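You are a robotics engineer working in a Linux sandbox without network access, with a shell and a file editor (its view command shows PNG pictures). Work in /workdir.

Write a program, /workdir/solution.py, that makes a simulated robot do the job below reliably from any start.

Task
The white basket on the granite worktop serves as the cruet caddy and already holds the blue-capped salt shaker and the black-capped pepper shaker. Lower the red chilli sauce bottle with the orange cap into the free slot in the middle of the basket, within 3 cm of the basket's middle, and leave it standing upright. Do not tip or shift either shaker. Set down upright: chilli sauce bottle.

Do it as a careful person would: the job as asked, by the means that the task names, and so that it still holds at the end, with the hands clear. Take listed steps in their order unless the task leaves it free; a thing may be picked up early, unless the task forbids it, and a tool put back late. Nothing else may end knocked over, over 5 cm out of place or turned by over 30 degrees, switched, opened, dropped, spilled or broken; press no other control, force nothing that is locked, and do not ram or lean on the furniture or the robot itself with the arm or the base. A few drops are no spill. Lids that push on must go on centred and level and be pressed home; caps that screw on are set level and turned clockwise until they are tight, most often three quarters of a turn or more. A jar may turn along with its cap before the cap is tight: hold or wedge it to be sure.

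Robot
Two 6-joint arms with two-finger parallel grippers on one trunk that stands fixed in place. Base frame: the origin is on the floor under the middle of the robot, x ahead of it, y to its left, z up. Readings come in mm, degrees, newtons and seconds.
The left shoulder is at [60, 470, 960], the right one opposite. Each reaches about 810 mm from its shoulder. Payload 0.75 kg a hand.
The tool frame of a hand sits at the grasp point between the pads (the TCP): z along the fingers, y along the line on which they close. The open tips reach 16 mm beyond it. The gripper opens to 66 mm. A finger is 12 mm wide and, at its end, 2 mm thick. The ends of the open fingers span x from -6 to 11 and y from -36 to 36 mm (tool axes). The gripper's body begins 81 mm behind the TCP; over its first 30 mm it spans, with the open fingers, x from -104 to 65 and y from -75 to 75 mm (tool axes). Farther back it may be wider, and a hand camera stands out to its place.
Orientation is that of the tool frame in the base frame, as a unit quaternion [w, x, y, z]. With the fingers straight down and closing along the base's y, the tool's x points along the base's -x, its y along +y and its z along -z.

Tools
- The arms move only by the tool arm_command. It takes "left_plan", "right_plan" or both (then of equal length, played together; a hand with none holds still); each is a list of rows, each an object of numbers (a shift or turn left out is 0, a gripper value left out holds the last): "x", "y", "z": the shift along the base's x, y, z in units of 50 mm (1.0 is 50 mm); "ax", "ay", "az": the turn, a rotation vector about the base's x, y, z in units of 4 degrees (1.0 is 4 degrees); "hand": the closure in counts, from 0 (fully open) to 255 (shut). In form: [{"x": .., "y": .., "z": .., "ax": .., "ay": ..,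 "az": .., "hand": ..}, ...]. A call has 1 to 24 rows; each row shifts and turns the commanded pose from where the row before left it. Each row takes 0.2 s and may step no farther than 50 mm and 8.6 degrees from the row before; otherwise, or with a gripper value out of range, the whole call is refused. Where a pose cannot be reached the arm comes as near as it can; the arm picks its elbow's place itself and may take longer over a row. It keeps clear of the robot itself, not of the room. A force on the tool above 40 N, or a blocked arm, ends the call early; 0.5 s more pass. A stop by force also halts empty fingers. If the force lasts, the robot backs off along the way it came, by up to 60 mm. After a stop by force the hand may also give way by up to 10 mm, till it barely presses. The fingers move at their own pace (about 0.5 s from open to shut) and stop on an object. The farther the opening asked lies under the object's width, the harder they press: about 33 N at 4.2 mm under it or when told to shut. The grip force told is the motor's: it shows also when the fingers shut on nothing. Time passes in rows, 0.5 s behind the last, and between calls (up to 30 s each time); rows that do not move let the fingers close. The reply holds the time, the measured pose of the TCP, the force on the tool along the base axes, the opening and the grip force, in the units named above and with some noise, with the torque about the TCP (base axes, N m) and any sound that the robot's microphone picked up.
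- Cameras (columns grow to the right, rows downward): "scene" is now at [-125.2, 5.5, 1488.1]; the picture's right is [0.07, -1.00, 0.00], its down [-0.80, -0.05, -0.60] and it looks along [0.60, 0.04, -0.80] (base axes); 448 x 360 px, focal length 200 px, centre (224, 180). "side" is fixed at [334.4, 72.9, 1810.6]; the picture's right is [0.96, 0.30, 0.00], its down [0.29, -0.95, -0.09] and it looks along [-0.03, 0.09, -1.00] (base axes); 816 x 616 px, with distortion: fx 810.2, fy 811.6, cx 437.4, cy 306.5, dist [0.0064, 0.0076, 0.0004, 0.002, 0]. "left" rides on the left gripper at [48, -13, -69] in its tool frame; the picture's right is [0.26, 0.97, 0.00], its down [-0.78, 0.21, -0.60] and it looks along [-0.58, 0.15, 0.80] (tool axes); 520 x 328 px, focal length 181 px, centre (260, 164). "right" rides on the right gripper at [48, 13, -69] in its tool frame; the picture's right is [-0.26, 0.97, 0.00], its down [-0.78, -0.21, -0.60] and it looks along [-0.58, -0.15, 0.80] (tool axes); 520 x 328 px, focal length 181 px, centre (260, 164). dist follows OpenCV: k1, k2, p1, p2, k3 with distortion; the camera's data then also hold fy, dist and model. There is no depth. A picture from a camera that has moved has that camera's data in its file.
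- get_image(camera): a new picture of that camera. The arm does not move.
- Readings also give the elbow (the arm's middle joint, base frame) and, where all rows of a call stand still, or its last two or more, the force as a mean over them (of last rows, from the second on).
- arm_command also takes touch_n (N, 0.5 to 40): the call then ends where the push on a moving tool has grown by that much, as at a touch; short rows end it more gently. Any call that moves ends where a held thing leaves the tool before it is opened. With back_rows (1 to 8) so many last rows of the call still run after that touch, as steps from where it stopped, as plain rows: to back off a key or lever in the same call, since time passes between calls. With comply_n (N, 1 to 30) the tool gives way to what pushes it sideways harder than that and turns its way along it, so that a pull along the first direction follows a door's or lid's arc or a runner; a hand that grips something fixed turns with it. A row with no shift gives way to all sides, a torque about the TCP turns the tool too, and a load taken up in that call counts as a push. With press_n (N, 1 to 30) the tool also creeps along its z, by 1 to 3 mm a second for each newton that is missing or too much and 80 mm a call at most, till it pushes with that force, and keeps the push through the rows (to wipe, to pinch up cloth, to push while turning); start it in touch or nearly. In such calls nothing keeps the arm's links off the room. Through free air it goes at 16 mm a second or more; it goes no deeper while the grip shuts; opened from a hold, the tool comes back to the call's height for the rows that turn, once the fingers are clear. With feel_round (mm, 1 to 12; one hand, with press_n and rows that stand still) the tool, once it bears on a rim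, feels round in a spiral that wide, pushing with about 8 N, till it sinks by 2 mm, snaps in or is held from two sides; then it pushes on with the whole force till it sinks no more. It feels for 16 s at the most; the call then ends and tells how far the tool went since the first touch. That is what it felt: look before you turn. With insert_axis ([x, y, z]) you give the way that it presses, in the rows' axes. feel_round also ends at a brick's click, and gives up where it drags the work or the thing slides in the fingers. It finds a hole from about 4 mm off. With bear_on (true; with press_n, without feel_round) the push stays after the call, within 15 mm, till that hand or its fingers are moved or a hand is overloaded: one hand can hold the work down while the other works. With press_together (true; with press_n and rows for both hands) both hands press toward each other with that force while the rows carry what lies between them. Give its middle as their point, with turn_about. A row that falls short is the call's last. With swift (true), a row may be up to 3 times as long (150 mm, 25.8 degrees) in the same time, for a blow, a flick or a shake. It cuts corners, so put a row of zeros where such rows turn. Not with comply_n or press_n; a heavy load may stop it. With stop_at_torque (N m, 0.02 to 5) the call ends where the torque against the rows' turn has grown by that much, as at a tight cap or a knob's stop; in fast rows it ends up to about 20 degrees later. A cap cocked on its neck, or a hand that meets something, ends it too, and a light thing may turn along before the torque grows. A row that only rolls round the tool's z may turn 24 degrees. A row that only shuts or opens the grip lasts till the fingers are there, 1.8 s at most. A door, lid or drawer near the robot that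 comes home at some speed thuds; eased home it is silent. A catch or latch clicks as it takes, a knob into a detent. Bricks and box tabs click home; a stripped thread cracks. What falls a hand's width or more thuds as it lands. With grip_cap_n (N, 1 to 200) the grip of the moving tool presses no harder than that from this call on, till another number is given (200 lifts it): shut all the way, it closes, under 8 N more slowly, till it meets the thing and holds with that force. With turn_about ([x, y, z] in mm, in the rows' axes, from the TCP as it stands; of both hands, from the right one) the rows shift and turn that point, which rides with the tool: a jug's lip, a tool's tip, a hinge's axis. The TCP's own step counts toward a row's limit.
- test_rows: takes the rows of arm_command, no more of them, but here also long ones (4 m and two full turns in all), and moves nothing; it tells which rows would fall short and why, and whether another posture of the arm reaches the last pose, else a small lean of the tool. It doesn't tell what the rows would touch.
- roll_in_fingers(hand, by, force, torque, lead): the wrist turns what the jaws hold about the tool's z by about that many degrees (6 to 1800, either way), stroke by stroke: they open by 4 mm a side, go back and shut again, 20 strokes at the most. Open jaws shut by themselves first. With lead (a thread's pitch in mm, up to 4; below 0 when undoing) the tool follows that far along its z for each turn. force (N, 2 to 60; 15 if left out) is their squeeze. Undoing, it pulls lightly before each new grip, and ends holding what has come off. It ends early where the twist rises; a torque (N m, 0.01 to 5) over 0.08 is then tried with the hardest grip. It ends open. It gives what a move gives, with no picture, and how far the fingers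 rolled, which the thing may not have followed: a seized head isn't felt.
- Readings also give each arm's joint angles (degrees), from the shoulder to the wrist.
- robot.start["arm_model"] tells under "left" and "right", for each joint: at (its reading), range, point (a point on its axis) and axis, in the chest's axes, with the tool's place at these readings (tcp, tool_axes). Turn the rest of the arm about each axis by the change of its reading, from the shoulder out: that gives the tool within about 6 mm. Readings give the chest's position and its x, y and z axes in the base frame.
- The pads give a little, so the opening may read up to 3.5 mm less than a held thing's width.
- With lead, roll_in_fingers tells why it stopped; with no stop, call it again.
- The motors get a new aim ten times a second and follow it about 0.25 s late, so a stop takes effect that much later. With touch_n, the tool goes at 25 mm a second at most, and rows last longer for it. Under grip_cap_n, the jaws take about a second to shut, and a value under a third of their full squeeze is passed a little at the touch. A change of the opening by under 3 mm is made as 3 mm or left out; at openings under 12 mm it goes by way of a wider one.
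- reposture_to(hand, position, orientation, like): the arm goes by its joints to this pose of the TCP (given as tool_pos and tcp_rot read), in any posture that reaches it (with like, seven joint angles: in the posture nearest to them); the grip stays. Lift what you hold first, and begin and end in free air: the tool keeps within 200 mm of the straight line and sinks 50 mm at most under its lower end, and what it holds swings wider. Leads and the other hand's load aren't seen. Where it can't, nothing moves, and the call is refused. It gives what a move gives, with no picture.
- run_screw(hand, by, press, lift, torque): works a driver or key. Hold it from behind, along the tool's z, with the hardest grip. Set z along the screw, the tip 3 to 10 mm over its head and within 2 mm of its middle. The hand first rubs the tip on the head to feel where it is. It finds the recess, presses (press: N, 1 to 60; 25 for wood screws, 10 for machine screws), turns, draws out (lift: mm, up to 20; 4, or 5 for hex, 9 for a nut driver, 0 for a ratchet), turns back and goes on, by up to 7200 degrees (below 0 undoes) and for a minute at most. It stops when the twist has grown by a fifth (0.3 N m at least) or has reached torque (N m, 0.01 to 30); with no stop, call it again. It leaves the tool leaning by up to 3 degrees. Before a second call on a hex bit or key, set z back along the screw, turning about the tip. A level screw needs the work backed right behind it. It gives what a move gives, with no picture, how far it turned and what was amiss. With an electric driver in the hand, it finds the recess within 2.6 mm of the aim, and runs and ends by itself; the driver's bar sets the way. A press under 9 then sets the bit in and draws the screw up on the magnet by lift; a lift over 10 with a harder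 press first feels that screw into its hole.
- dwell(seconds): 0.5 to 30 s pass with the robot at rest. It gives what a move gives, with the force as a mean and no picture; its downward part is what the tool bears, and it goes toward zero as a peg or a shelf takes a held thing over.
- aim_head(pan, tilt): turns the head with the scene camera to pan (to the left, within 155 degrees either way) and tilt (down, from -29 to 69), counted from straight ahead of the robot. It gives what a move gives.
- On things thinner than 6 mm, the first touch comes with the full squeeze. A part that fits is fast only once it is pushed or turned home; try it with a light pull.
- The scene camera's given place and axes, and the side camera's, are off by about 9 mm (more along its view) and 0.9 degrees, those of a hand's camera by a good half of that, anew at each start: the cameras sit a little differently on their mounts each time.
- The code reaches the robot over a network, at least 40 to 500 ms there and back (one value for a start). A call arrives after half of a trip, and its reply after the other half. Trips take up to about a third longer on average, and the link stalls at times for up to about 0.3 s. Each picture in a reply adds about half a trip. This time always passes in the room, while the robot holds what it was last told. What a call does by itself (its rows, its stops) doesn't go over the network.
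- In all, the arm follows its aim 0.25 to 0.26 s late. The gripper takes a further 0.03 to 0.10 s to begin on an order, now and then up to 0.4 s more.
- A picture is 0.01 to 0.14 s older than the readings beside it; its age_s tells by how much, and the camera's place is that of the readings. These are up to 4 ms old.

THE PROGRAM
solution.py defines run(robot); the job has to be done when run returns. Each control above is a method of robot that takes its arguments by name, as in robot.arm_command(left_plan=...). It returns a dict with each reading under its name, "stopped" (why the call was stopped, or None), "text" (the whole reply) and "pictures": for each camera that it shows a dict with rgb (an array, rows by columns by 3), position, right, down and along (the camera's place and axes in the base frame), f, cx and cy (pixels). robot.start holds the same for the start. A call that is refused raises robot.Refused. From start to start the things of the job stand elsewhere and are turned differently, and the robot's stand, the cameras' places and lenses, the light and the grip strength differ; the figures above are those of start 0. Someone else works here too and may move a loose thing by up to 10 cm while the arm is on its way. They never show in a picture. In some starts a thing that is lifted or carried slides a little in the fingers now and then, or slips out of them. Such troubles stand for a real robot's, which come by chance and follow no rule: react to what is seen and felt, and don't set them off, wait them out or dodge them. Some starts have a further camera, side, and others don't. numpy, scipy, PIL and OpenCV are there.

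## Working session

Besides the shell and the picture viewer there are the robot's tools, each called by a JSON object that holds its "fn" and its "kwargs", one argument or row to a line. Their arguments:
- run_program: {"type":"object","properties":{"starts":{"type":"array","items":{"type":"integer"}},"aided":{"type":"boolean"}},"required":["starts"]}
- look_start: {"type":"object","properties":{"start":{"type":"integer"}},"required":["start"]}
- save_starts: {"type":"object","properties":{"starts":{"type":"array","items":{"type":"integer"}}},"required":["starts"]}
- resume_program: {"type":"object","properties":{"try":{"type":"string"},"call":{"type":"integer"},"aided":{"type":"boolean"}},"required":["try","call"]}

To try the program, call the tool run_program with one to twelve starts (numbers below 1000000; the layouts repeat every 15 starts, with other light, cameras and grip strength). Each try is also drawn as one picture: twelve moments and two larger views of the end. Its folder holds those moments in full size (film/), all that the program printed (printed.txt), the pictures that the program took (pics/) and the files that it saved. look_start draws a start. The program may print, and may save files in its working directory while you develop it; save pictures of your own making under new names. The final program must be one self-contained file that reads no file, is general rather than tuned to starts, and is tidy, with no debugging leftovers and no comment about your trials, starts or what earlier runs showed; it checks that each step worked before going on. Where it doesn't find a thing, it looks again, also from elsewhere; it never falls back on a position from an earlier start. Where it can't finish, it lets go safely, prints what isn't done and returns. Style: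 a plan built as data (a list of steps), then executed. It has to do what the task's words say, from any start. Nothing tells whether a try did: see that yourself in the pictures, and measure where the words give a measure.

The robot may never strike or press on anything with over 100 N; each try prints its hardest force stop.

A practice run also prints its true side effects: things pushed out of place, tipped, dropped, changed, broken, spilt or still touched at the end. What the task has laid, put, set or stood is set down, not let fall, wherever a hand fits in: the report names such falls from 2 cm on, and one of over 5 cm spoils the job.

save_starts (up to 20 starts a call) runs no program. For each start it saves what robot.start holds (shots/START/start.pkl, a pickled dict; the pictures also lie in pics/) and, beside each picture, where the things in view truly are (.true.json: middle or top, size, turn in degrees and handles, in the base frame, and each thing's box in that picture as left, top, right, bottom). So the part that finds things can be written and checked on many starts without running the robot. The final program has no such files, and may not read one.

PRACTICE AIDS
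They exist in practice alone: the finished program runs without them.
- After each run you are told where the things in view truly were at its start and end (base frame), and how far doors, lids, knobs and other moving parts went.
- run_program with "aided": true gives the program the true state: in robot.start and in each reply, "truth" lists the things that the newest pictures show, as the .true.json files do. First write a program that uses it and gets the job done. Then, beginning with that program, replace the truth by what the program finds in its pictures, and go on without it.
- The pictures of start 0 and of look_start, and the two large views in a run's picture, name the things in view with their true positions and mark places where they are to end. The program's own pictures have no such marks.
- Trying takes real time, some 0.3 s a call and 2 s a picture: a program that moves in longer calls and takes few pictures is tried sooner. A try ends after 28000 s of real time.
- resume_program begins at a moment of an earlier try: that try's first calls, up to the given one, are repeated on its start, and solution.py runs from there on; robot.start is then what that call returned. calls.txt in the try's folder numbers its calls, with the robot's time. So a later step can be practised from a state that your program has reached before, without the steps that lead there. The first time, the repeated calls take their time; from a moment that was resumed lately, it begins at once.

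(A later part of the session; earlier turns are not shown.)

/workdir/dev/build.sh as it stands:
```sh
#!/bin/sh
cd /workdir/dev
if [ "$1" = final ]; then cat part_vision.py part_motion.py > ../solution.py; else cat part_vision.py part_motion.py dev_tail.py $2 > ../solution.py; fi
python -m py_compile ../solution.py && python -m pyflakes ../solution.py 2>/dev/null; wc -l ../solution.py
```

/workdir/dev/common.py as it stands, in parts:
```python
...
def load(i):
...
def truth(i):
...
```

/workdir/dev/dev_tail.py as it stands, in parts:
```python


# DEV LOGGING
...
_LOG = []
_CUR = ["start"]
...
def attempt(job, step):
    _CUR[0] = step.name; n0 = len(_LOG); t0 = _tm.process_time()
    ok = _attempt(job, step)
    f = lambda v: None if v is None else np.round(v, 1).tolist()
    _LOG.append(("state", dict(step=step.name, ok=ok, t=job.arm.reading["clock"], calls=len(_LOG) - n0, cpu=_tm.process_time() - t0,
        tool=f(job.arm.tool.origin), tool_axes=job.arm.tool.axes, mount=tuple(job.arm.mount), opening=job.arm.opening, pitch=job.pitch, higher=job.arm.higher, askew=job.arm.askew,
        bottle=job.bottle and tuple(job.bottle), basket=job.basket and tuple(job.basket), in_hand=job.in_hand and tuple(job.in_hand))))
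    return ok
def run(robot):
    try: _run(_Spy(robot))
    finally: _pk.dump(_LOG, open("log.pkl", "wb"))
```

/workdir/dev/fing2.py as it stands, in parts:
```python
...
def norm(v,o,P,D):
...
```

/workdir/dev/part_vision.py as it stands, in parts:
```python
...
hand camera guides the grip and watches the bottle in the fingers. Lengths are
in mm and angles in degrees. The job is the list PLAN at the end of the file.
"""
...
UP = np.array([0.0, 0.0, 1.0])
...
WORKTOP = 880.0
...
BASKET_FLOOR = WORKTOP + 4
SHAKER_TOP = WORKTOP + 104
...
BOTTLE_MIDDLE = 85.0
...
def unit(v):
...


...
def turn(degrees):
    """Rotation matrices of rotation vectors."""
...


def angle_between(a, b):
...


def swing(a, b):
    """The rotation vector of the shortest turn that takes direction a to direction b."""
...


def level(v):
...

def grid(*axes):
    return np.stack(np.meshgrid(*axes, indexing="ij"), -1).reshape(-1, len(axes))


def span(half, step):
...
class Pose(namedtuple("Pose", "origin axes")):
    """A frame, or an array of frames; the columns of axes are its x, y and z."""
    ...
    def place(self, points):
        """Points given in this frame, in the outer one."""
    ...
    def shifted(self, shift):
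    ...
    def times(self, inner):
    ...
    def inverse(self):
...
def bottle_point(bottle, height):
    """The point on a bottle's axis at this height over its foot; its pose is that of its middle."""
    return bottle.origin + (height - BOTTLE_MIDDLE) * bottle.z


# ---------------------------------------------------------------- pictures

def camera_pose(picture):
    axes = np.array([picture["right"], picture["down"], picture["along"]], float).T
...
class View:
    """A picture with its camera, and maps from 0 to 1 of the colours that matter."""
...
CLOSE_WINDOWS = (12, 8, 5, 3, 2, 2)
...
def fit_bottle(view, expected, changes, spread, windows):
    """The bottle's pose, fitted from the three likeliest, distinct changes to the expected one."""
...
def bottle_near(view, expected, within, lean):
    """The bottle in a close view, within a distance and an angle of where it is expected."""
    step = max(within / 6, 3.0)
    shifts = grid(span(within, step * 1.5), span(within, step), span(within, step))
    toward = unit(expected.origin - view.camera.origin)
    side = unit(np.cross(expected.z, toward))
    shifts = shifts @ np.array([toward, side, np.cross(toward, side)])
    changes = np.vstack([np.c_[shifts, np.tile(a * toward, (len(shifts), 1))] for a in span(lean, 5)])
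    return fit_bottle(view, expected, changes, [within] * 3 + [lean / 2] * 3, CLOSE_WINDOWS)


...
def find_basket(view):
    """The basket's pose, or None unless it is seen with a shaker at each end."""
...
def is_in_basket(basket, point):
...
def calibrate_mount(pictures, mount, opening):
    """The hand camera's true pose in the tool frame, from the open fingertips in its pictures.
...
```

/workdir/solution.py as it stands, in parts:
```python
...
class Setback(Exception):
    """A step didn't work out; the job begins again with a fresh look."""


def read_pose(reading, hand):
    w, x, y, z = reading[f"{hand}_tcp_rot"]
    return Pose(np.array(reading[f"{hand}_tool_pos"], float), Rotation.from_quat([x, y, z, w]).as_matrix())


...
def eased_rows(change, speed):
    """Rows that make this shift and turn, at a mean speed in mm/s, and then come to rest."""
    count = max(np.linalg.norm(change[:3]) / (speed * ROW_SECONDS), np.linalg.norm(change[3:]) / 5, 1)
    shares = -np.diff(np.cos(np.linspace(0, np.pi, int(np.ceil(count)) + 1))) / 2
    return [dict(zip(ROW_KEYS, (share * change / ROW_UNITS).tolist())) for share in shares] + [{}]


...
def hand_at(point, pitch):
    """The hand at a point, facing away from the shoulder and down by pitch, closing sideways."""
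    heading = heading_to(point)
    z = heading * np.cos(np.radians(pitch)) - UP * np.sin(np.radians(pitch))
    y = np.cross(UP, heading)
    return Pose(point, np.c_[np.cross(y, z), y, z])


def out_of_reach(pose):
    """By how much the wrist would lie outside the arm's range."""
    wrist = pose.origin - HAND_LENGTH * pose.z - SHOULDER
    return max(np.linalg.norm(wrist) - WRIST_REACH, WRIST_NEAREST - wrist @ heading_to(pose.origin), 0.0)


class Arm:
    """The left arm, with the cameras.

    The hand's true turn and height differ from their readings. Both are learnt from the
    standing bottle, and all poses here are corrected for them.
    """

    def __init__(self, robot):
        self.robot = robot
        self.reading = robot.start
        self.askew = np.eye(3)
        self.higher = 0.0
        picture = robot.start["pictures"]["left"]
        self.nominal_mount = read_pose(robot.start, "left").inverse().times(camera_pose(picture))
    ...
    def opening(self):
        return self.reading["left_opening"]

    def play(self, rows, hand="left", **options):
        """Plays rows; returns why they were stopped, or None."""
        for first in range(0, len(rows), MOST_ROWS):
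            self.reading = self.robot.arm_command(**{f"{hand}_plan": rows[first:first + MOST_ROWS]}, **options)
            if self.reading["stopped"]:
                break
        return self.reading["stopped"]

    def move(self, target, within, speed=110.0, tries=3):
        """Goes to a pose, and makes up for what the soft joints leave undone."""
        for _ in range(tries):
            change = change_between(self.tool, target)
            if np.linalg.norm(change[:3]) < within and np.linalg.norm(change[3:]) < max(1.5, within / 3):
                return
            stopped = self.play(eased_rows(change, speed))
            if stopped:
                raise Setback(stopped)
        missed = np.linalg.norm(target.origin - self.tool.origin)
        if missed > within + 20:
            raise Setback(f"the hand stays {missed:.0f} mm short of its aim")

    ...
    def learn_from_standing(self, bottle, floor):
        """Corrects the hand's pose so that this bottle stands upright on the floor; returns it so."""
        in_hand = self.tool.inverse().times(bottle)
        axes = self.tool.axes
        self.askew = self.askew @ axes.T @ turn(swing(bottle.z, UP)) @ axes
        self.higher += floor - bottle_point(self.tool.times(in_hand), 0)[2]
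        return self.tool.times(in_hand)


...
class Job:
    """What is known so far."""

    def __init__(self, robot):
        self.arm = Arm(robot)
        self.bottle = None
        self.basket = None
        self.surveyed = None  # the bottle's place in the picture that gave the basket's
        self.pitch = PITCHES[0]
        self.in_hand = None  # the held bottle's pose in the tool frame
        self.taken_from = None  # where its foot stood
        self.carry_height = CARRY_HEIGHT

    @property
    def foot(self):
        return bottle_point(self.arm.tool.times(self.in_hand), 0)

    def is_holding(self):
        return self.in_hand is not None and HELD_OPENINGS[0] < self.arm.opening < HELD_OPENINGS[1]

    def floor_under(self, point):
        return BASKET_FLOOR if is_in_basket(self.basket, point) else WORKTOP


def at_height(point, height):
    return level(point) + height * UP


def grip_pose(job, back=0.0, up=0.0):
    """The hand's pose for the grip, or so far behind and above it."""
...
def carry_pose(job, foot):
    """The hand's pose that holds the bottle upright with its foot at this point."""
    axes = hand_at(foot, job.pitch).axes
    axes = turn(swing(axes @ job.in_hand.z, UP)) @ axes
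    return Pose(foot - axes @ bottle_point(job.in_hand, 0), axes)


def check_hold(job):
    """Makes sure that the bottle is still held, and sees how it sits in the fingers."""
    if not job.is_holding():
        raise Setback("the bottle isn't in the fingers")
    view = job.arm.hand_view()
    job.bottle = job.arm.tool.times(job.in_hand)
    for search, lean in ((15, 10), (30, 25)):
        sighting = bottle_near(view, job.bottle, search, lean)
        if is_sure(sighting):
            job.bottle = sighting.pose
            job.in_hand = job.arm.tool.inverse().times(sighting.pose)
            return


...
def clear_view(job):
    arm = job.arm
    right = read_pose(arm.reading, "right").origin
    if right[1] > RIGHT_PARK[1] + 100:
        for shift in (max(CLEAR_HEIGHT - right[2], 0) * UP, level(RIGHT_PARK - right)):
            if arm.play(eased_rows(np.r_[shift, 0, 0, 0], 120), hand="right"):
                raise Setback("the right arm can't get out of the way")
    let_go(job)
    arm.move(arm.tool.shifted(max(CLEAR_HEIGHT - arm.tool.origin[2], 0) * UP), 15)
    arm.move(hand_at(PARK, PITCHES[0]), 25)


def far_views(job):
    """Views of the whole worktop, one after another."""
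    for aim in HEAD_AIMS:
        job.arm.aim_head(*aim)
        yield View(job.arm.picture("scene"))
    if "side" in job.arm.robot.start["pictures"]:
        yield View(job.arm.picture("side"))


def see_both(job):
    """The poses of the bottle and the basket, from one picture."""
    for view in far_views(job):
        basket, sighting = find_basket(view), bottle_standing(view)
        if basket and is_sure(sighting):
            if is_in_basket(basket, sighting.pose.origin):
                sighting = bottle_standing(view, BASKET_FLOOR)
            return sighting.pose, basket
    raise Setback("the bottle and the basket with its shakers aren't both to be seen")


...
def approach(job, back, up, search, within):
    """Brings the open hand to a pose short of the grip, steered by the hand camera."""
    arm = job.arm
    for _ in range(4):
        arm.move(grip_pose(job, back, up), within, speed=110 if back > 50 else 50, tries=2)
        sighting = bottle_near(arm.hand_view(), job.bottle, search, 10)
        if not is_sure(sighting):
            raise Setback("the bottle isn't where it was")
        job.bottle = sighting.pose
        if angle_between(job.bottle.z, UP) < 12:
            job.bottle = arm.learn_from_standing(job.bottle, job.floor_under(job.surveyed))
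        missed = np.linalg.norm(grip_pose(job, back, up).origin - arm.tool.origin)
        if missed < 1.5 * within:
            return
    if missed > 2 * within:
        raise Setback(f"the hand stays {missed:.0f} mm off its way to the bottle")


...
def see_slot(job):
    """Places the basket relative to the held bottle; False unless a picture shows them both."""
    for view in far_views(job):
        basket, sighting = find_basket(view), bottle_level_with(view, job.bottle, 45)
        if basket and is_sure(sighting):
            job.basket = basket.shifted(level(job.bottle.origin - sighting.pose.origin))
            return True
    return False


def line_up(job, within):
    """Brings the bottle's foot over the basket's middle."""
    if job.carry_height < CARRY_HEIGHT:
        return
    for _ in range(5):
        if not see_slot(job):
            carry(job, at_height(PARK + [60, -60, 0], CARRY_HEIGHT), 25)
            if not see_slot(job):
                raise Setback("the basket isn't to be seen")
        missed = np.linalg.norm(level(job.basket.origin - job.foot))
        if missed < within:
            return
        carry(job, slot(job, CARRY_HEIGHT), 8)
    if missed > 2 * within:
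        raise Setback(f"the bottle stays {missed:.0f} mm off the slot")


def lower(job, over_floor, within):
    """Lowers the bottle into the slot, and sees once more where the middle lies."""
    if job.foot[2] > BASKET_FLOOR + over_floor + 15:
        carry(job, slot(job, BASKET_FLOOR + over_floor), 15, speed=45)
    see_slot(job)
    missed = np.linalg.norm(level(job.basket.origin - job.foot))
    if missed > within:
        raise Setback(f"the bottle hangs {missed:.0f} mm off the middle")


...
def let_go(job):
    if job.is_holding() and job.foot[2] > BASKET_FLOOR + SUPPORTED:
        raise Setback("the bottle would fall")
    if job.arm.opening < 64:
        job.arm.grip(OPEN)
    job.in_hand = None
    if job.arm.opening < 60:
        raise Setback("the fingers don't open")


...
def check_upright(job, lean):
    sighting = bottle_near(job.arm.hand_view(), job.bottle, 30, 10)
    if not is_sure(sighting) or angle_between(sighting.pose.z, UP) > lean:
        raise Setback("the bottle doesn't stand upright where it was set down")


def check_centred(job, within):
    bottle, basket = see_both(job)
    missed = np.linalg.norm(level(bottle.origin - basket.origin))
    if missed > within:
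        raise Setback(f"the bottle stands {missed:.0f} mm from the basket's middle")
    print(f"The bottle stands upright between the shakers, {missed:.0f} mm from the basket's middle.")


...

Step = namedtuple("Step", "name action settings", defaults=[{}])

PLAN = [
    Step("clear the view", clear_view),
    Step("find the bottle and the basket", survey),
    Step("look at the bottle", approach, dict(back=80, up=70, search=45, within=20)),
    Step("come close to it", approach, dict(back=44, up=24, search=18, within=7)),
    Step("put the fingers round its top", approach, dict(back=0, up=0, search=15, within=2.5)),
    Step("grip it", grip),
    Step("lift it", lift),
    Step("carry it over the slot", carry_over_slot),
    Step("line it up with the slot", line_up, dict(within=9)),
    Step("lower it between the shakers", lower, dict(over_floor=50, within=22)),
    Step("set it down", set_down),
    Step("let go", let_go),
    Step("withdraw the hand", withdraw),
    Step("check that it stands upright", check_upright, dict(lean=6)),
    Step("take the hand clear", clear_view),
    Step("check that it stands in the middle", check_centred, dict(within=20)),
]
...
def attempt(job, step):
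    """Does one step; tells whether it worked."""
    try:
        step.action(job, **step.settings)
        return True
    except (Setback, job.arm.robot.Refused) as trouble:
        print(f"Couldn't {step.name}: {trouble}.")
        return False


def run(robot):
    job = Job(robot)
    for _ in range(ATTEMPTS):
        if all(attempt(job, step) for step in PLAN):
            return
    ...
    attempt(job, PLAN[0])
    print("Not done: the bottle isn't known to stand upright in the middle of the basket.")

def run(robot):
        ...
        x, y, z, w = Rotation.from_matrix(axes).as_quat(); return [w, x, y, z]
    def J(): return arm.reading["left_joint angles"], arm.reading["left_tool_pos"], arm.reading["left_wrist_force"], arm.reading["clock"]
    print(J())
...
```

```bash
cd /workdir/dev; python t_force.py '00[456]*' | cut -c1-150; python - <<'E'
import sys; sys.path.insert(0,'/workdir/dev')
from common import *
S=np.array([60,470.])
def wr(r,z,p):
    a=r-200*np.cos(np.radians(p)); b=z+200*np.sin(np.radians(p))-960; d=np.hypot(a,b)
    return d, p+np.degrees(np.arctan2(b,a)-np.arccos(min((d*d+300**2-305.6**2)/(2*d*300),1)))
for i in range(15):
    t=truth(i); b=np.array(t['chilli sauce bottle']['centre'][:2]); k=np.array(t['white basket']['centre'][:2])
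    rb,rk=np.linalg.norm(b-S),np.linalg.norm(k-S)
    print(i,b,k,f'rb {rb:.0f} rk {rk:.0f}',' | '.join(f'{p}: q6 {wr(rb+6,1035,p)[1]:.0f} lift {wr(rb+6,1165,p)[0]:.0f} hov {wr(rk+6,1165,p)[0]:.0f}' for p in (45,40,35,30)))
E
```

```text
0 [303. 102.] [546. 195.] rb 441 rk 558 45: q6 28 lift 462 hov 547 | 40: q6 20 lift 444 hov 529 | 35: q6 12 lift 427 hov 513 | 30: q6 4 lift 410 hov 496
1 [392. 198.] [563. 145.] rb 429 rk 599 45: q6 28 lift 454 hov 579 | 40: q6 20 lift 437 hov 561 | 35: q6 12 lift 419 hov 545 | 30: q6 4 lift 402 hov 529
2 [292. 188.] [462. 195.] rb 365 rk 487 45: q6 29 lift 416 hov 494 | 40: q6 22 lift 398 hov 476 | 35: q6 14 lift 381 hov 459 | 30: q6 6 lift 364 hov 442
3 [324. 211.] [526. 145.] rb 370 rk 568 45: q6 29 lift 418 hov 554 | 40: q6 21 lift 401 hov 537 | 35: q6 14 lift 384 hov 520 | 30: q6 6 lift 366 hov 504
4 [393. 163.] [541. 195.] rb 453 rk 554 45: q6 28 lift 470 hov 543 | 40: q6 20 lift 452 hov 526 | 35: q6 12 lift 435 hov 509 | 30: q6 4 lift 418 hov 493
5 [333. 118.] [478. 195.] rb 445 rk 500 45: q6 28 lift 465 hov 503 | 40: q6 20 lift 447 hov 486 | 35: q6 12 lift 430 hov 469 | 30: q6 4 lift 413 hov 452
6 [387. 119.] [552. 195.] rb 480 rk 564 45: q6 29 lift 488 hov 551 | 40: q6 21 lift 471 hov 534 | 35: q6 13 lift 454 hov 517 | 30: q6 5 lift 437 hov 500
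7 [346. 204.] [505. 145.] rb 391 rk 551 45: q6 28 lift 430 hov 541 | 40: q6 21 lift 413 hov 524 | 35: q6 13 lift 395 hov 507 | 30: q6 5 lift 378 hov 490
8 [408. 134.] [542. 195.] rb 484 rk 555 45: q6 29 lift 491 hov 544 | 40: q6 21 lift 474 hov 527 | 35: q6 13 lift 457 hov 510 | 30: q6 5 lift 440 hov 493
9 [416. 157.] [548. 195.] rb 474 rk 560 45: q6 29 lift 484 hov 548 | 40: q6 21 lift 467 hov 531 | 35: q6 13 lift 450 hov 514 | 30: q6 5 lift 433 hov 497
10 [357. 185.] [501. 145.] rb 412 rk 548 45: q6 28 lift 443 hov 539 | 40: q6 20 lift 426 hov 521 | 35: q6 12 lift 408 hov 504 | 30: q6 4 lift 391 hov 488
11 [495.  64.] [639. 221.] rb 595 rk 630 45: q6 37 lift 576 hov 604 | 40: q6 28 lift 558 hov 587 | 35: q6 20 lift 542 hov 570 | 30: q6 12 lift 525 hov 554
12 [292. 236.] [539. 245.] rb 330 rk 529 45: q6 31 lift 397 hov 524 | 40: q6 24 lift 380 hov 507 | 35: q6 17 lift 363 hov 490 | 30: q6 9 lift 345 hov 473
13 [385. 124.] [496. 195.] rb 475 rk 515 45: q6 29 lift 485 hov 514 | 40: q6 21 lift 467 hov 497 | 35: q6 13 lift 450 hov 480 | 30: q6 5 lift 433 hov 463
14 [336. 210.] [528. 145.] rb 379 rk 570 45: q6 28 lift 424 hov 556 | 40: q6 21 lift 406 hov 538 | 35: q6 13 lift 389 hov 521 | 30: q6 5 lift 371 hov 505Traceback (most recent call last):
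  File "/workdir/dev/t_force.py", line 9, in <module>
    print(d[-12:],[f"{lo}:{rows[(rows[:,0]>lo)&(rows[:,0]<=lo+20),1].max(initial=0):.0f}" for lo in range(460,610,20)], 'min reach',rows[rows[:,0].argmin()].round(0),'min|q6|',np.abs(rows[:,4]).min())
                                 ~~~~^^^^^
IndexError: too many indices for array: array is 1-dimensional, but 2 were indexed
```

```bash
cd /workdir/dev; cp part_motion.py old_motion_006.py; cat > part_motion.py <<'E'


# ---------------------------------------------------------------- the arm

SHOULDER = np.array([60.0, 470.0, 960.0])
HAND_LENGTH = 200.0  # from the wrist to the grasp point
WRIST_REACH = 552.0  # farther out, the joints' friction reads as a force that stops the arm
WRIST_NEAREST = 70.0  # to the upright axis through the shoulder
WRIST_ROLL = 163.0  # either way
ROW_KEYS = ("x", "y", "z", "ax", "ay", "az")
ROW_UNITS = np.array([50.0, 50.0, 50.0, 4.0, 4.0, 4.0])
ROW_SECONDS = 0.2
MOST_ROWS = 24
OPEN, SHUT = 0, 255


class Setback(Exception):
    """A step didn't work out; the job begins again with a fresh look."""


def read_pose(reading, hand):
    w, x, y, z = reading[f"{hand}_tcp_rot"]
    return Pose(np.array(reading[f"{hand}_tool_pos"], float), Rotation.from_quat([x, y, z, w]).as_matrix())


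def change_between(start, target):
    rotation = Rotation.from_matrix(target.axes @ start.axes.T).as_rotvec(degrees=True)
    return np.r_[target.origin - start.origin, rotation]


def eased_rows(change, speed):
    """Rows that make this shift and turn, at a mean speed in mm/s, and then come to rest."""
    count = max(np.linalg.norm(change[:3]) / (speed * ROW_SECONDS), np.linalg.norm(change[3:]) / 5, 1)
    shares = -np.diff(np.cos(np.linspace(0, np.pi, int(np.ceil(count)) + 1))) / 2
    return [dict(zip(ROW_KEYS, (share * change / ROW_UNITS).tolist())) for share in shares] + [{}]


def heading_to(point):
    return unit(level(point - SHOULDER))


def hand_at(point, pitch):
    """The hand at a point, facing away from the shoulder and down by pitch, closing sideways."""
    heading = heading_to(point)
    z = heading * np.cos(np.radians(pitch)) - UP * np.sin(np.radians(pitch))
    y = np.cross(UP, heading)
    return Pose(point, np.c_[np.cross(y, z), y, z])


def out_of_reach(pose):
    """By how much the wrist would lie outside the arm's range."""
    wrist = pose.origin - HAND_LENGTH * pose.z - SHOULDER
    return max(np.linalg.norm(wrist) - WRIST_REACH, WRIST_NEAREST - wrist @ heading_to(pose.origin), 0.0)


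def raised(pose, height):
    """The pose at this height or above, drawn in or out as far as the arm's range needs."""
    pose = pose.shifted(max(height - pose.origin[2], 0) * UP)
    shifts = sorted(span(200, 10), key=abs)
    return min((pose.shifted(shift * heading_to(pose.origin)) for shift in shifts), key=out_of_reach)


class Arm:
    """The left arm, with the cameras.

    The hand's true turn and height differ from their readings. Both are learnt from the
    standing bottle, and all poses here are corrected for them.
    """

    def __init__(self, robot):
        self.robot = robot
        self.reading = robot.start
        self.askew = np.eye(3)
        self.higher = 0.0
        picture = robot.start["pictures"]["left"]
        self.nominal_mount = read_pose(robot.start, "left").inverse().times(camera_pose(picture))
        self.mount = self.nominal_mount
        self.finger_pictures = []
        self.learn_mount(picture)

    @property
    def tool(self):
        pose = read_pose(self.reading, "left")
        return Pose(pose.origin + self.higher * UP, pose.axes @ self.askew)

    @property
    def opening(self):
        return self.reading["left_opening"]

    def facing_out(self, axes, point):
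        """These axes, turned about the upright until the wrist bends in the arm's own plane."""
        _, y, z = self.askew @ axes.T
        facing = level(z) if abs(z[2]) < 0.9 else np.cross(y, UP)
        return turn(swing(facing, heading_to(point))) @ axes

    def play(self, rows, hand="left"):
        """Plays rows; returns why they were stopped, or None."""
        for first in range(0, len(rows), MOST_ROWS):
            self.reading = self.robot.arm_command(**{f"{hand}_plan": rows[first:first + MOST_ROWS]})
            if self.reading["stopped"]:
                break
        return self.reading["stopped"]

    def move(self, target, within, speed=110.0, tries=3):
        """Goes straight to a pose, and makes up for what the soft joints leave undone."""
        for _ in range(tries):
            change = change_between(self.tool, target)
            if np.linalg.norm(change[:3]) < within and np.linalg.norm(change[3:]) < max(1.5, within / 3):
                return
            stopped = self.play(eased_rows(change, speed))
            if stopped:
                raise Setback(stopped)
        missed = np.linalg.norm(target.origin - self.tool.origin)
        if missed > within + 20:
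            raise Setback(f"the hand stays {missed:.0f} mm short of its aim")

    def turn_to(self, target):
        """Goes by the joints, in free air, to a pose that is turned widely; else does nothing."""
        joints = self.reading["left_joint angles"]
        if np.linalg.norm(change_between(self.tool, target)[3:]) < 60 and joints[5] > 0:
            return
        x, y, z, w = Rotation.from_matrix(target.axes @ self.askew.T).as_quat().tolist()
        bend = 70 - angle_between(target.z, -UP)
        self.reading = self.robot.reposture_to(hand="left", position=(target.origin - self.higher * UP).tolist(),
                                               orientation=[w, x, y, z], like=[*joints[:4], 0, bend, 0])
        if self.reading["stopped"]:
            raise Setback(self.reading["stopped"])

    def grip(self, closure):
        self.play([{"hand": closure}, {}, {}])

    def aim_head(self, pan, tilt):
        self.reading = self.robot.aim_head(pan=pan, tilt=tilt)

    def picture(self, camera):
        return self.robot.get_image(camera=camera)["pictures"][camera]

    def learn_mount(self, picture):
        if self.opening > 64 and len(self.finger_pictures) < 5:
            self.finger_pictures.append(picture)
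            if len(self.finger_pictures) >= 3:
                self.mount = calibrate_mount(self.finger_pictures, self.nominal_mount, self.opening) or self.mount

    def hand_view(self):
        picture = self.picture("left")
        self.learn_mount(picture)
        return View(picture, self.tool.times(self.mount))

    def learn_from_standing(self, bottle, floor):
        """Corrects the hand's pose so that this bottle stands upright on the floor; returns it so."""
        in_hand = self.tool.inverse().times(bottle)
        axes = self.tool.axes
        self.askew = self.askew @ axes.T @ turn(swing(bottle.z, UP)) @ axes
        self.higher += floor - bottle_point(self.tool.times(in_hand), 0)[2]
        return self.tool.times(in_hand)


# ---------------------------------------------------------------- what is known

PARK = hand_at(np.array([300.0, 400.0, 1170.0]), 45)
OVERLOOK = hand_at(np.array([330.0, 280.0, 1150.0]), 80)
RIGHT_PARK = np.array([330.0, -400.0, 1130.0])
HEAD_AIMS = ((15, 45), (28, 40), (2, 52), (15, 33))
CLEAR_HEIGHT = 1115.0  # for an empty hand over everything on the worktop
CARRY_HEIGHT = SHAKER_TOP + 28  # for the bottle's foot
HELD_OPENINGS = (20.0, 52.0)
SUPPORTED = 22.0  # a foot that sinks no more and seems no higher than this over its floor is down
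STANDING, TOPPLED, LYING = 12.0, 25.0, 72.0  # leans

# Where on the bottle's axis it is taken, how far past it the grasp point goes, and the pitches to choose from.
Grip = namedtuple("Grip", "height depth pitches")
STANDING_GRIP = Grip(158.0, 7.0, (40, 45, 35, 50, 30, 25, 20, 15))
LEANING_GRIP = Grip(161.0, 3.0, (80, 70, 60, 50))
LYING_GRIP = Grip(95.0, -5.0, (90, 80, 70))


class Job:
    """What is known so far."""

    def __init__(self, robot):
        self.arm = Arm(robot)
        self.bottle = None
        self.basket = None
        self.surveyed = None  # the bottle's middle in the picture that gave the basket's pose
        self.doubts = {0: 0.0, 35: 0.15, 55: 0.15, 90: 0.1}  # against each lean that a far view may suggest
        self.supposed_lean = 0
        self.grip = STANDING_GRIP
        self.pitch = STANDING_GRIP.pitches[0]
        self.roll = 0.0  # of the hand about its fingers
        self.in_hand = None  # the held bottle's pose in the tool frame
        self.stand = None  # a free place on the worktop: where the bottle last stood

    @property
    def held(self):
        return self.arm.tool.times(self.in_hand)

    @property
    def foot(self):
        return bottle_point(self.held, 0)

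    def is_holding(self):
        return self.in_hand is not None and HELD_OPENINGS[0] < self.arm.opening < HELD_OPENINGS[1]

    def slot(self, height):
        return at_height(self.basket.origin, height)


# ---------------------------------------------------------------- looking

def clear_view(job):
    arm = job.arm
    right = read_pose(arm.reading, "right").origin
    if right[1] > RIGHT_PARK[1] + 100:
        for shift in (max(RIGHT_PARK[2] - right[2], 0) * UP, level(RIGHT_PARK - right)):
            if arm.play(eased_rows(np.r_[shift, 0, 0, 0], 120), hand="right"):
                raise Setback("the right arm can't get out of the way")
    let_go(job)
    if arm.tool.origin[2] < CLEAR_HEIGHT:
        arm.move(raised(arm.tool, CLEAR_HEIGHT + 15), 15)
    arm.turn_to(PARK)
    arm.move(PARK, 25)


def far_views(job):
    """Views of the whole worktop, one after another."""
    arm = job.arm
    for aim in HEAD_AIMS:
        arm.aim_head(*aim)
        yield View(arm.picture("scene"))
    if "side" in arm.robot.start["pictures"]:
        yield View(arm.picture("side"))
    if not job.is_holding():
        arm.move(OVERLOOK, 25)
        yield arm.hand_view()


def see_both(job, doubts):
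    """The poses of the bottle and the basket from one picture, and the lean that explains it best."""
    for view in far_views(job):
        basket = find_basket(view)
        if basket:
            sightings = {lean: bottle_resting(view, lean) for lean in doubts}
            lean = max(doubts, key=lambda lean: sightings[lean].score - doubts[lean])
            sighting = sightings[lean]
            if sighting.is_sure and is_in_basket(basket, sighting.pose.origin):
                sighting = bottle_resting(view, lean, BASKET_FLOOR)
            if sighting.is_sure:
                return sighting.pose, basket, lean
    raise Setback("the bottle and the basket with its shakers aren't both to be seen")


def survey(job):
    job.bottle, job.basket, job.supposed_lean = see_both(job, job.doubts)
    job.surveyed = job.bottle.origin
    job.arm.hand_view()


def see_slot(job):
    """Places the basket relative to the held bottle; False unless a picture shows them both."""
    for view in far_views(job):
        basket, sighting = find_basket(view), bottle_level_with(view, job.held, 45)
        if basket and sighting.is_sure:
            job.basket = basket.shifted(level(job.held.origin - sighting.pose.origin))
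            return True
    return False


# ---------------------------------------------------------------- taking the bottle

def hand_across(bottle, grip, pitch):
    """The hand on the bottle with its fingers at this pitch, and the roll that lines it up with the bottle."""
    hand = hand_at(bottle_point(bottle, grip.height), pitch)
    across = np.cross(bottle.z, hand.z) @ hand.axes
    return hand.shifted(grip.depth * hand.z), float(np.degrees(np.arctan2(-across[0], across[1])))


def choose_grip(job):
    """Chooses the grip for the bottle's lean, and the pitch that keeps the whole way in reach."""
    lean = lean_of(job.bottle)
    job.grip = STANDING_GRIP if lean < TOPPLED else LEANING_GRIP if lean < LYING else LYING_GRIP
    if job.stand is None or lean < STANDING and not is_in_basket(job.basket, job.surveyed):
        job.stand = at_height(job.surveyed, WORKTOP)
    goals = [job.stand, job.basket.origin] if job.grip is STANDING_GRIP else [job.stand]

    def strain(pitch):
        hand = hand_across(job.bottle, job.grip, pitch)[0]
        carry_pitch = angle_between(hand.z, job.bottle.z) - 90
        carried = [hand_at(at_height(goal, CARRY_HEIGHT + job.grip.height), carry_pitch) for goal in goals]
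        return carry_pitch < -12, max(out_of_reach(pose) for pose in [hand, hand.shifted(-60 * hand.z), *carried])

    job.pitch = min(job.grip.pitches, key=strain)
    job.roll = hand_across(job.bottle, job.grip, job.pitch)[1]


def grip_pose(job, short):
    """The hand's pose for the grip, or so far short of it."""
    hand, roll = hand_across(job.bottle, job.grip, job.pitch)
    roll = job.roll + (roll - job.roll + 180) % 360 - 180
    axes = hand.axes @ turn(np.clip(roll, -WRIST_ROLL, WRIST_ROLL) * UP)
    if job.grip is STANDING_GRIP:
        pivot = job.arm.facing_out(axes, hand.origin) @ axes.T
        hand, axes = hand.shifted(job.grip.depth * (pivot @ hand.z - hand.z)), pivot @ axes
    return Pose(hand.origin - short * axes[:, 2], axes)


def see_bottle(job, within):
    """Looks at the bottle with the hand camera; it has to be this near to where it is expected."""
    sighting = bottle_close_by(job.arm.hand_view(), job.bottle, within)
    expected = bottle_point(job.bottle, job.grip.height)
    if not sighting.is_sure or np.linalg.norm(bottle_point(sighting.pose, job.grip.height) - expected) > 1.5 * within:
        raise Setback("the bottle isn't where it was")
    job.bottle = sighting.pose
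    if lean_of(job.bottle) < STANDING:
        if job.grip is not STANDING_GRIP:
            raise Setback("the bottle stands after all")
        floor = BASKET_FLOOR if is_in_basket(job.basket, job.surveyed) else WORKTOP
        job.bottle = job.arm.learn_from_standing(job.bottle, floor)


def look_closely(job, short, search):
    """Brings the hand over the bottle and checks what the far view has shown."""
    pose = raised(grip_pose(job, short), CLEAR_HEIGHT)
    job.arm.turn_to(raised(pose, CLEAR_HEIGHT + 25))
    job.arm.move(pose, 20, tries=2)
    try:
        see_bottle(job, search)
    except Setback:
        job.doubts[job.supposed_lean] += 0.1
        raise


def approach(job, short, search, within):
    """Brings the open hand to the grip or short of it, steered by the hand camera."""
    for _ in range(4):
        job.arm.move(grip_pose(job, short), within, speed=50, tries=2)
        see_bottle(job, search)
        missed = np.linalg.norm(grip_pose(job, short).origin - job.arm.tool.origin)
        if missed < 1.5 * within:
            return
    if missed > 2 * within:
        raise Setback(f"the hand stays {missed:.0f} mm off its way to the bottle")


def check_hold(job):
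    """Makes sure that the bottle is still held, and sees how it sits in the fingers."""
    if not job.is_holding():
        raise Setback("the bottle isn't in the fingers")
    sighting = bottle_close_by(job.arm.hand_view(), job.held, 15)
    if sighting.is_sure:
        job.in_hand = job.arm.tool.inverse().times(sighting.pose)


def take_hold(job):
    job.basket = job.basket.shifted(level(job.bottle.origin - job.surveyed))
    if np.linalg.norm(level(job.stand - job.surveyed)) < 1:
        job.stand = at_height(job.bottle.origin, WORKTOP)
    job.in_hand = job.arm.tool.inverse().times(job.bottle)
    job.arm.grip(SHUT)
    check_hold(job)


# ---------------------------------------------------------------- carrying and setting down

def carry_pose(job, foot):
    """The hand's pose that holds the bottle upright with its foot at this point."""
    axes = job.arm.facing_out(turn(swing(job.held.z, UP)) @ job.arm.tool.axes, foot)
    return Pose(foot - axes @ bottle_point(job.in_hand, 0), axes)


def carry(job, foot, within, speed=60):
    job.arm.move(carry_pose(job, foot), within, speed)
    check_hold(job)


def lift(job):
    """Lifts the bottle higher than the shakers; one that was toppled is then turned upright."""
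    arm = job.arm
    if lean_of(job.held) < TOPPLED:
        carry(job, at_height(job.foot, CARRY_HEIGHT), 10)
        return
    arm.move(raised(arm.tool, CARRY_HEIGHT + job.grip.height + 10), 20, speed=60)
    check_hold(job)
    arm.turn_to(carry_pose(job, at_height(job.stand, CARRY_HEIGHT + 25)))
    check_hold(job)


def carry_over_slot(job):
    carry(job, job.slot(CARRY_HEIGHT), 12)


def line_up(job, within):
    """Brings the bottle's foot over the basket's middle."""
    for _ in range(5):
        if not see_slot(job):
            carry(job, at_height(job.stand, CARRY_HEIGHT), 25)
            if not see_slot(job):
                raise Setback("the basket isn't to be seen")
        missed = np.linalg.norm(level(job.basket.origin - job.foot))
        if missed < within:
            return
        carry(job, job.slot(CARRY_HEIGHT), 8)
    if missed > 2 * within:
        raise Setback(f"the bottle stays {missed:.0f} mm off the slot")


def lower(job, over_floor, within):
    """Lowers the bottle into the slot, and sees once more where the middle lies."""
    carry(job, job.slot(BASKET_FLOOR + over_floor), 15, speed=45)
    see_slot(job)
    missed = np.linalg.norm(level(job.basket.origin - job.foot))
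    if missed > within:
        raise Setback(f"the bottle hangs {missed:.0f} mm off the middle")


def stand_at(job, place):
    """Lowers the held bottle, slowly at the end, until its foot is at this place and sinks no more.

    Friction in the joints swamps the force reading, so the height tells when it is down.
    """
    if job.foot[2] > place[2] + 60:
        carry(job, place + 45 * UP, 15, speed=45)
    unanswered = 0.0
    while unanswered < 45:
        before = job.foot[2]
        change = change_between(job.arm.tool, carry_pose(job, place - 6 * UP))
        change[2] = np.clip(change[2], -30, -6)
        job.arm.play(eased_rows(change, 20))
        check_hold(job)
        sunk, height = before - job.foot[2], job.foot[2] - place[2]
        unanswered += -change[2] - sunk
        if sunk < 2 and height < 7 or height < -20:
            return
    if height > SUPPORTED:
        raise Setback(f"the bottle is held up {height:.0f} mm too high")


def set_down(job):
    stand_at(job, job.slot(BASKET_FLOOR))


def stand_aside(job):
    """Stands a bottle that is still held on the worktop."""
    if not job.is_holding():
        return
    if np.linalg.norm(level(job.stand - job.foot)) > 25 or lean_of(job.held) > STANDING:
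        lift(job)
        carry(job, at_height(job.stand, CARRY_HEIGHT), 15)
    stand_at(job, job.stand)


def let_go(job):
    if job.is_holding():
        if job.foot[2] > BASKET_FLOOR + SUPPORTED:
            raise Setback("the bottle would fall")
        job.bottle = job.held
    if job.arm.opening < 64:
        job.arm.grip(OPEN)
    job.in_hand = None
    if job.arm.opening < 60:
        raise Setback("the fingers don't open")


def withdraw(job, by):
    """Draws the hand back along its fingers, unless it is high up anyway."""
    tool = job.arm.tool
    if tool.origin[2] < CLEAR_HEIGHT - 20:
        job.arm.move(raised(tool.shifted(-by * tool.z), tool.origin[2] + 40), 20, speed=70)


def check_upright(job, lean):
    sighting = bottle_close_by(job.arm.hand_view(), job.bottle, 30)
    if not sighting.is_sure or lean_of(sighting.pose) > lean:
        raise Setback("the bottle doesn't stand upright where it was set down")


def check_centred(job, within):
    bottle, basket, _ = see_both(job, {0: 0.0})
    missed = np.linalg.norm(level(bottle.origin - basket.origin))
    if missed > within:
        raise Setback(f"the bottle stands {missed:.0f} mm from the basket's middle")
    print(f"The bottle stands upright between the shakers, {missed:.0f} mm from the basket's middle.")


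# ---------------------------------------------------------------- the plan

Step = namedtuple("Step", "name action settings", defaults=[{}])

TAKE = [
    Step("clear the view", clear_view),
    Step("find the bottle and the basket", survey),
    Step("choose the grip", choose_grip),
    Step("look at the bottle closely", look_closely, dict(short=110, search=45)),
    Step("come close to it", approach, dict(short=60, search=18, within=7)),
    Step("put the fingers round it", approach, dict(short=0, search=15, within=2.5)),
    Step("grip it", take_hold),
    Step("lift it", lift),
]

PLACE = [
    Step("carry it over the slot", carry_over_slot),
    Step("line it up with the slot", line_up, dict(within=9)),
    Step("lower it between the shakers", lower, dict(over_floor=50, within=22)),
    Step("set it down", set_down),
    Step("let go", let_go),
    Step("withdraw the hand", withdraw, dict(by=100)),
    Step("check that it stands upright", check_upright, dict(lean=6)),
    Step("take the hand clear", clear_view),
    Step("check that it stands in the middle", check_centred, dict(within=20)),
]

# After a setback, and for a bottle that was taken up toppled; it is then taken afresh.
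SET_ASIDE = [
    Step("stand the bottle on the worktop", stand_aside),
    Step("let go", let_go),
    Step("withdraw the hand", withdraw, dict(by=100)),
]

ATTEMPTS = 10
SET_ASIDE_ATTEMPTS = 4


def attempt(job, step):
    """Does one step; tells whether it worked."""
    try:
        step.action(job, **step.settings)
        return True
    except (Setback, job.arm.robot.Refused) as trouble:
        print(f"Couldn't {step.name}: {trouble}.")
        return False


def follow(job, plan):
    """Does the steps of a plan until one fails; tells whether all worked."""
    return all(attempt(job, step) for step in plan)


def run(robot):
    job = Job(robot)
    for _ in range(ATTEMPTS):
        if follow(job, TAKE) and job.grip is STANDING_GRIP and follow(job, PLACE):
            return
        for _ in range(SET_ASIDE_ATTEMPTS):
            if follow(job, SET_ASIDE):
                break
    attempt(job, TAKE[0])
    print("Not done: the bottle isn't known to stand upright in the middle of the basket.")
E
python - <<'E'
s=open('/workdir/dev/part_vision.py').read()
s=s.replace('''def grid(*axes):''','''def at_height(point, height):
    return level(point) + height * UP


def grid(*axes):''')
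s=s.replace('''    return bottle.origin + (height - BOTTLE_MIDDLE) * bottle.z
''','''    return bottle.origin + (height - BOTTLE_MIDDLE) * bottle.z


def lean_of(bottle):
    return angle_between(bottle.z, UP)
''')
s=s.replace('''    changes = np.vstack([np.c_[shifts, np.tile(a * toward, (len(shifts), 1))] for a in span(lean, 5)])
    return fit_bottle(view, expected, changes, [within] * 3 + [lean / 2] * 3, CLOSE_WINDOWS)
''','''    leans = grid(span(lean, lean / 2), span(lean, 15)) @ np.array([toward, side])
    changes = np.c_[np.tile(shifts, (len(leans), 1)), np.repeat(leans, len(shifts), 0)]
    return fit_bottle(view, expected, changes, [within] * 3 + [lean / 2] * 3, CLOSE_WINDOWS)


def bottle_close_by(view, expected, within):
    """The bottle in a close view: near where it is expected or, unless that fits well, farther off."""
    sightings = [bottle_near(view, expected, within, 10)]
    if sightings[0].score < 1.4:
        sightings.append(bottle_near(view, expected, 54, 30))
    return max(sightings, key=lambda sighting: sighting.score)
''')
s=s.replace("The job is the list PLAN at the end of the file.","The job's steps are listed at the end of the file.")
open('/workdir/dev/part_vision.py','w').write(s)
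s=open('/workdir/dev/dev_tail.py').read()
s=s.replace("bottle=job.bottle and tuple(job.bottle)","grip=tuple(job.grip), roll=job.roll, joints=job.arm.reading['left_joint angles'], bottle=tuple(job.held) if job.in_hand else job.bottle and tuple(job.bottle)")
s=s.replace('''def run(robot):
    try:''','''_close = bottle_close_by
def bottle_close_by(view, expected, within):
    s = _close(view, expected, within)
    _LOG.append(("close", dict(step=_CUR[0], like=s.likeness, out=s.outline, pose=s.pose and tuple(s.pose), expected=tuple(expected), camera=tuple(view.camera))))
    return s
_level = bottle_level_with
def bottle_level_with(view, expected, within):
    s = _level(view, expected, within)
    _LOG.append(("level", dict(step=_CUR[0], like=s.likeness, out=s.outline, pose=s.pose and tuple(s.pose), expected=tuple(expected), camera=tuple(view.camera))))
    return s
_resting = bottle_resting
def bottle_resting(view, lean, floor=WORKTOP):
    s = _resting(view, lean, floor)
    _LOG.append(("resting", dict(step=_CUR[0], lean=lean, like=s.likeness, out=s.outline, pose=s.pose and tuple(s.pose), camera=tuple(view.camera))))
    return s
def run(robot):
    try:''')
open('/workdir/dev/dev_tail.py','w').write(s)
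E
cat > show2.py <<'E'
import pickle, sys, numpy as np
sys.path.insert(0,'/workdir/dev')
from part_vision import *
np.set_printoptions(precision=0,suppress=True,linewidth=200)
verbose='-v' in sys.argv
def I(v): return None if v is None else np.round(v).astype(int).tolist()
for d in [a for a in sys.argv[1:] if a[0]!='-']:
    L=pickle.load(open(f'/workdir/runs/{d}/log.pkl','rb')); print('=====',d); sc=[]
    for t,r in L:
        if t in('close','level','resting'): sc.append(f"{t[0]}{r['like']+r['out']:.2f}")
        elif t=='state':
            if r['calls']==0 and r['ok'] and r['step']!='choose the grip': continue
            ih=r['in_hand'] and Pose(*r['in_hand']); b=r['bottle'] and Pose(*r['bottle'])
            if r['step']=='choose the grip': print('   grip',r['grip'][0],'pitch',r['pitch'],'roll',round(r['roll']),'basket',I(r['basket'][0][:2])); continue
            print(f"{r['step'][:14]:14s} {'ok ' if r['ok'] else 'BAD'} t{r['t']:4.0f} op{r['opening']:3.0f}", 'foot',b and I(bottle_point(b,0)),'lean',b and round(lean_of(b)),'q567',I(r['joints'][4:]),*(['inh',I(bottle_point(ih,r['grip'][0]))] if ih else []),*sc); sc=[]
        elif 'call' in r and r['call'][0] in('arm_command','reposture_to') and (verbose or r['stopped']):
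            k=r['call'][1]; rows=k.get('left_plan') or k.get('right_plan') or []
            dsum=np.array([sum(x.get(a,0) for x in rows) for a in 'xyz'])*50
            print('      rows',len(rows),dsum,'->',I(r['left_tool_pos']),'F',I(r['left_wrist_force']),(r['stopped'] or '')[:60])
E
./build.sh dev; python - <<'E'
import sys; sys.path.insert(0,'/workdir')
import solution as s, numpy as np
print(s.span(10,5.0), s.span(30,15.0), s.span(10,15))
E
```

```text
1068 ../solution.py
[-10.  -5.   0.   5.  10.] [-30. -15.   0.  15.  30.] [0.]
```

```bash
cd /workdir/dev; python - <<'E'
s=open('part_motion.py').read()
a=s.index('def hand_across'); b=s.index('def see_bottle')
s=s[:a]+'''def roll_across(hand, bottle):
    """The turn about the fingers after which they close across the bottle."""
    x, y, _ = np.cross(bottle.z, hand.z) @ hand.axes
    return float(np.degrees(np.arctan2(-x, y)))


def choose_grip(job):
    """Chooses the grip for the bottle's lean, and the pitch that keeps the whole way in reach."""
    lean = lean_of(job.bottle)
    job.grip = STANDING_GRIP if lean < TOPPLED else LEANING_GRIP if lean < LYING else LYING_GRIP
    if job.stand is None or lean < STANDING and not is_in_basket(job.basket, job.surveyed):
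        job.stand = at_height(job.surveyed, WORKTOP)
    goals = [job.stand, job.basket.origin] if job.grip is STANDING_GRIP else [job.stand]
    point = bottle_point(job.bottle, job.grip.height)

    def strain(pitch):
        hand = hand_at(point, pitch)
        carry_pitch = angle_between(hand.z, job.bottle.z) - 90
        carried = [hand_at(at_height(goal, CARRY_HEIGHT + job.grip.height), carry_pitch) for goal in goals]
        return carry_pitch < FLATTEST_PITCH, max(map(out_of_reach, [hand, hand.shifted(-60 * hand.z), *carried]))

    job.pitch = min(job.grip.pitches, key=strain)
    job.roll = roll_across(hand_at(point, job.pitch), job.bottle)


def grip_pose(job, short):
    """The hand's pose for the grip, or so far short of it."""
    hand = hand_at(bottle_point(job.bottle, job.grip.height), job.pitch)
    roll = job.roll + (roll_across(hand, job.bottle) - job.roll + 180) % 360 - 180
    axes = hand.axes @ turn([0, 0, np.clip(roll, -WRIST_ROLL, WRIST_ROLL)])
    if job.grip is STANDING_GRIP:
        axes = job.arm.facing_out(axes, hand.origin)
    return Pose(hand.origin + (job.grip.depth - short) * axes[:, 2], axes)


'''+s[b:]
s=s.replace('''STANDING, TOPPLED, LYING = 12.0, 25.0, 72.0  # leans
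''','''STANDING, TOPPLED, LYING = 12.0, 25.0, 72.0  # leans
FLATTEST_PITCH = -11.0  # flatter, the wrist would meet the worktop as the bottle is set down
''')
open('part_motion.py','w').write(s)
E
cat > x_topple.py <<'E'

_Job = Job
def Job(robot):
    job = _Job(robot); arm = job.arm
    rng = np.random.default_rng(int(robot.start["pictures"]["scene"]["rgb"].sum()))
    if not follow(job, TAKE[:-1]): return job
    foot = job.foot
    while True:
        a = rng.uniform(-180, 180); d = np.array([np.cos(np.radians(a)), np.sin(np.radians(a)), 0])
        end = foot + 150 * d
        if end[0] > 300 and end[1] > 70 and end[1] < 420: break
    print("PRELUDE: toppling toward", round(a))
    _CUR[0] = "prelude"
    R = turn(24 * np.cross(UP, d)); tool = arm.tool
    try:
        arm.move(tool.shifted(22 * UP), 8, 40)
        arm.move(Pose(foot + 13 * UP + R @ (tool.origin - foot), R @ tool.axes), 5, 50)
        arm.grip(OPEN); job.in_hand = None
        arm.move(raised(arm.tool.shifted(-60 * arm.tool.z), 1130), 20, 70)
    except Setback as e: print("PRELUDE", e); job.in_hand = None
    return job
E
./build.sh dev x_topple.py
```

```text
1089 ../solution.py
```

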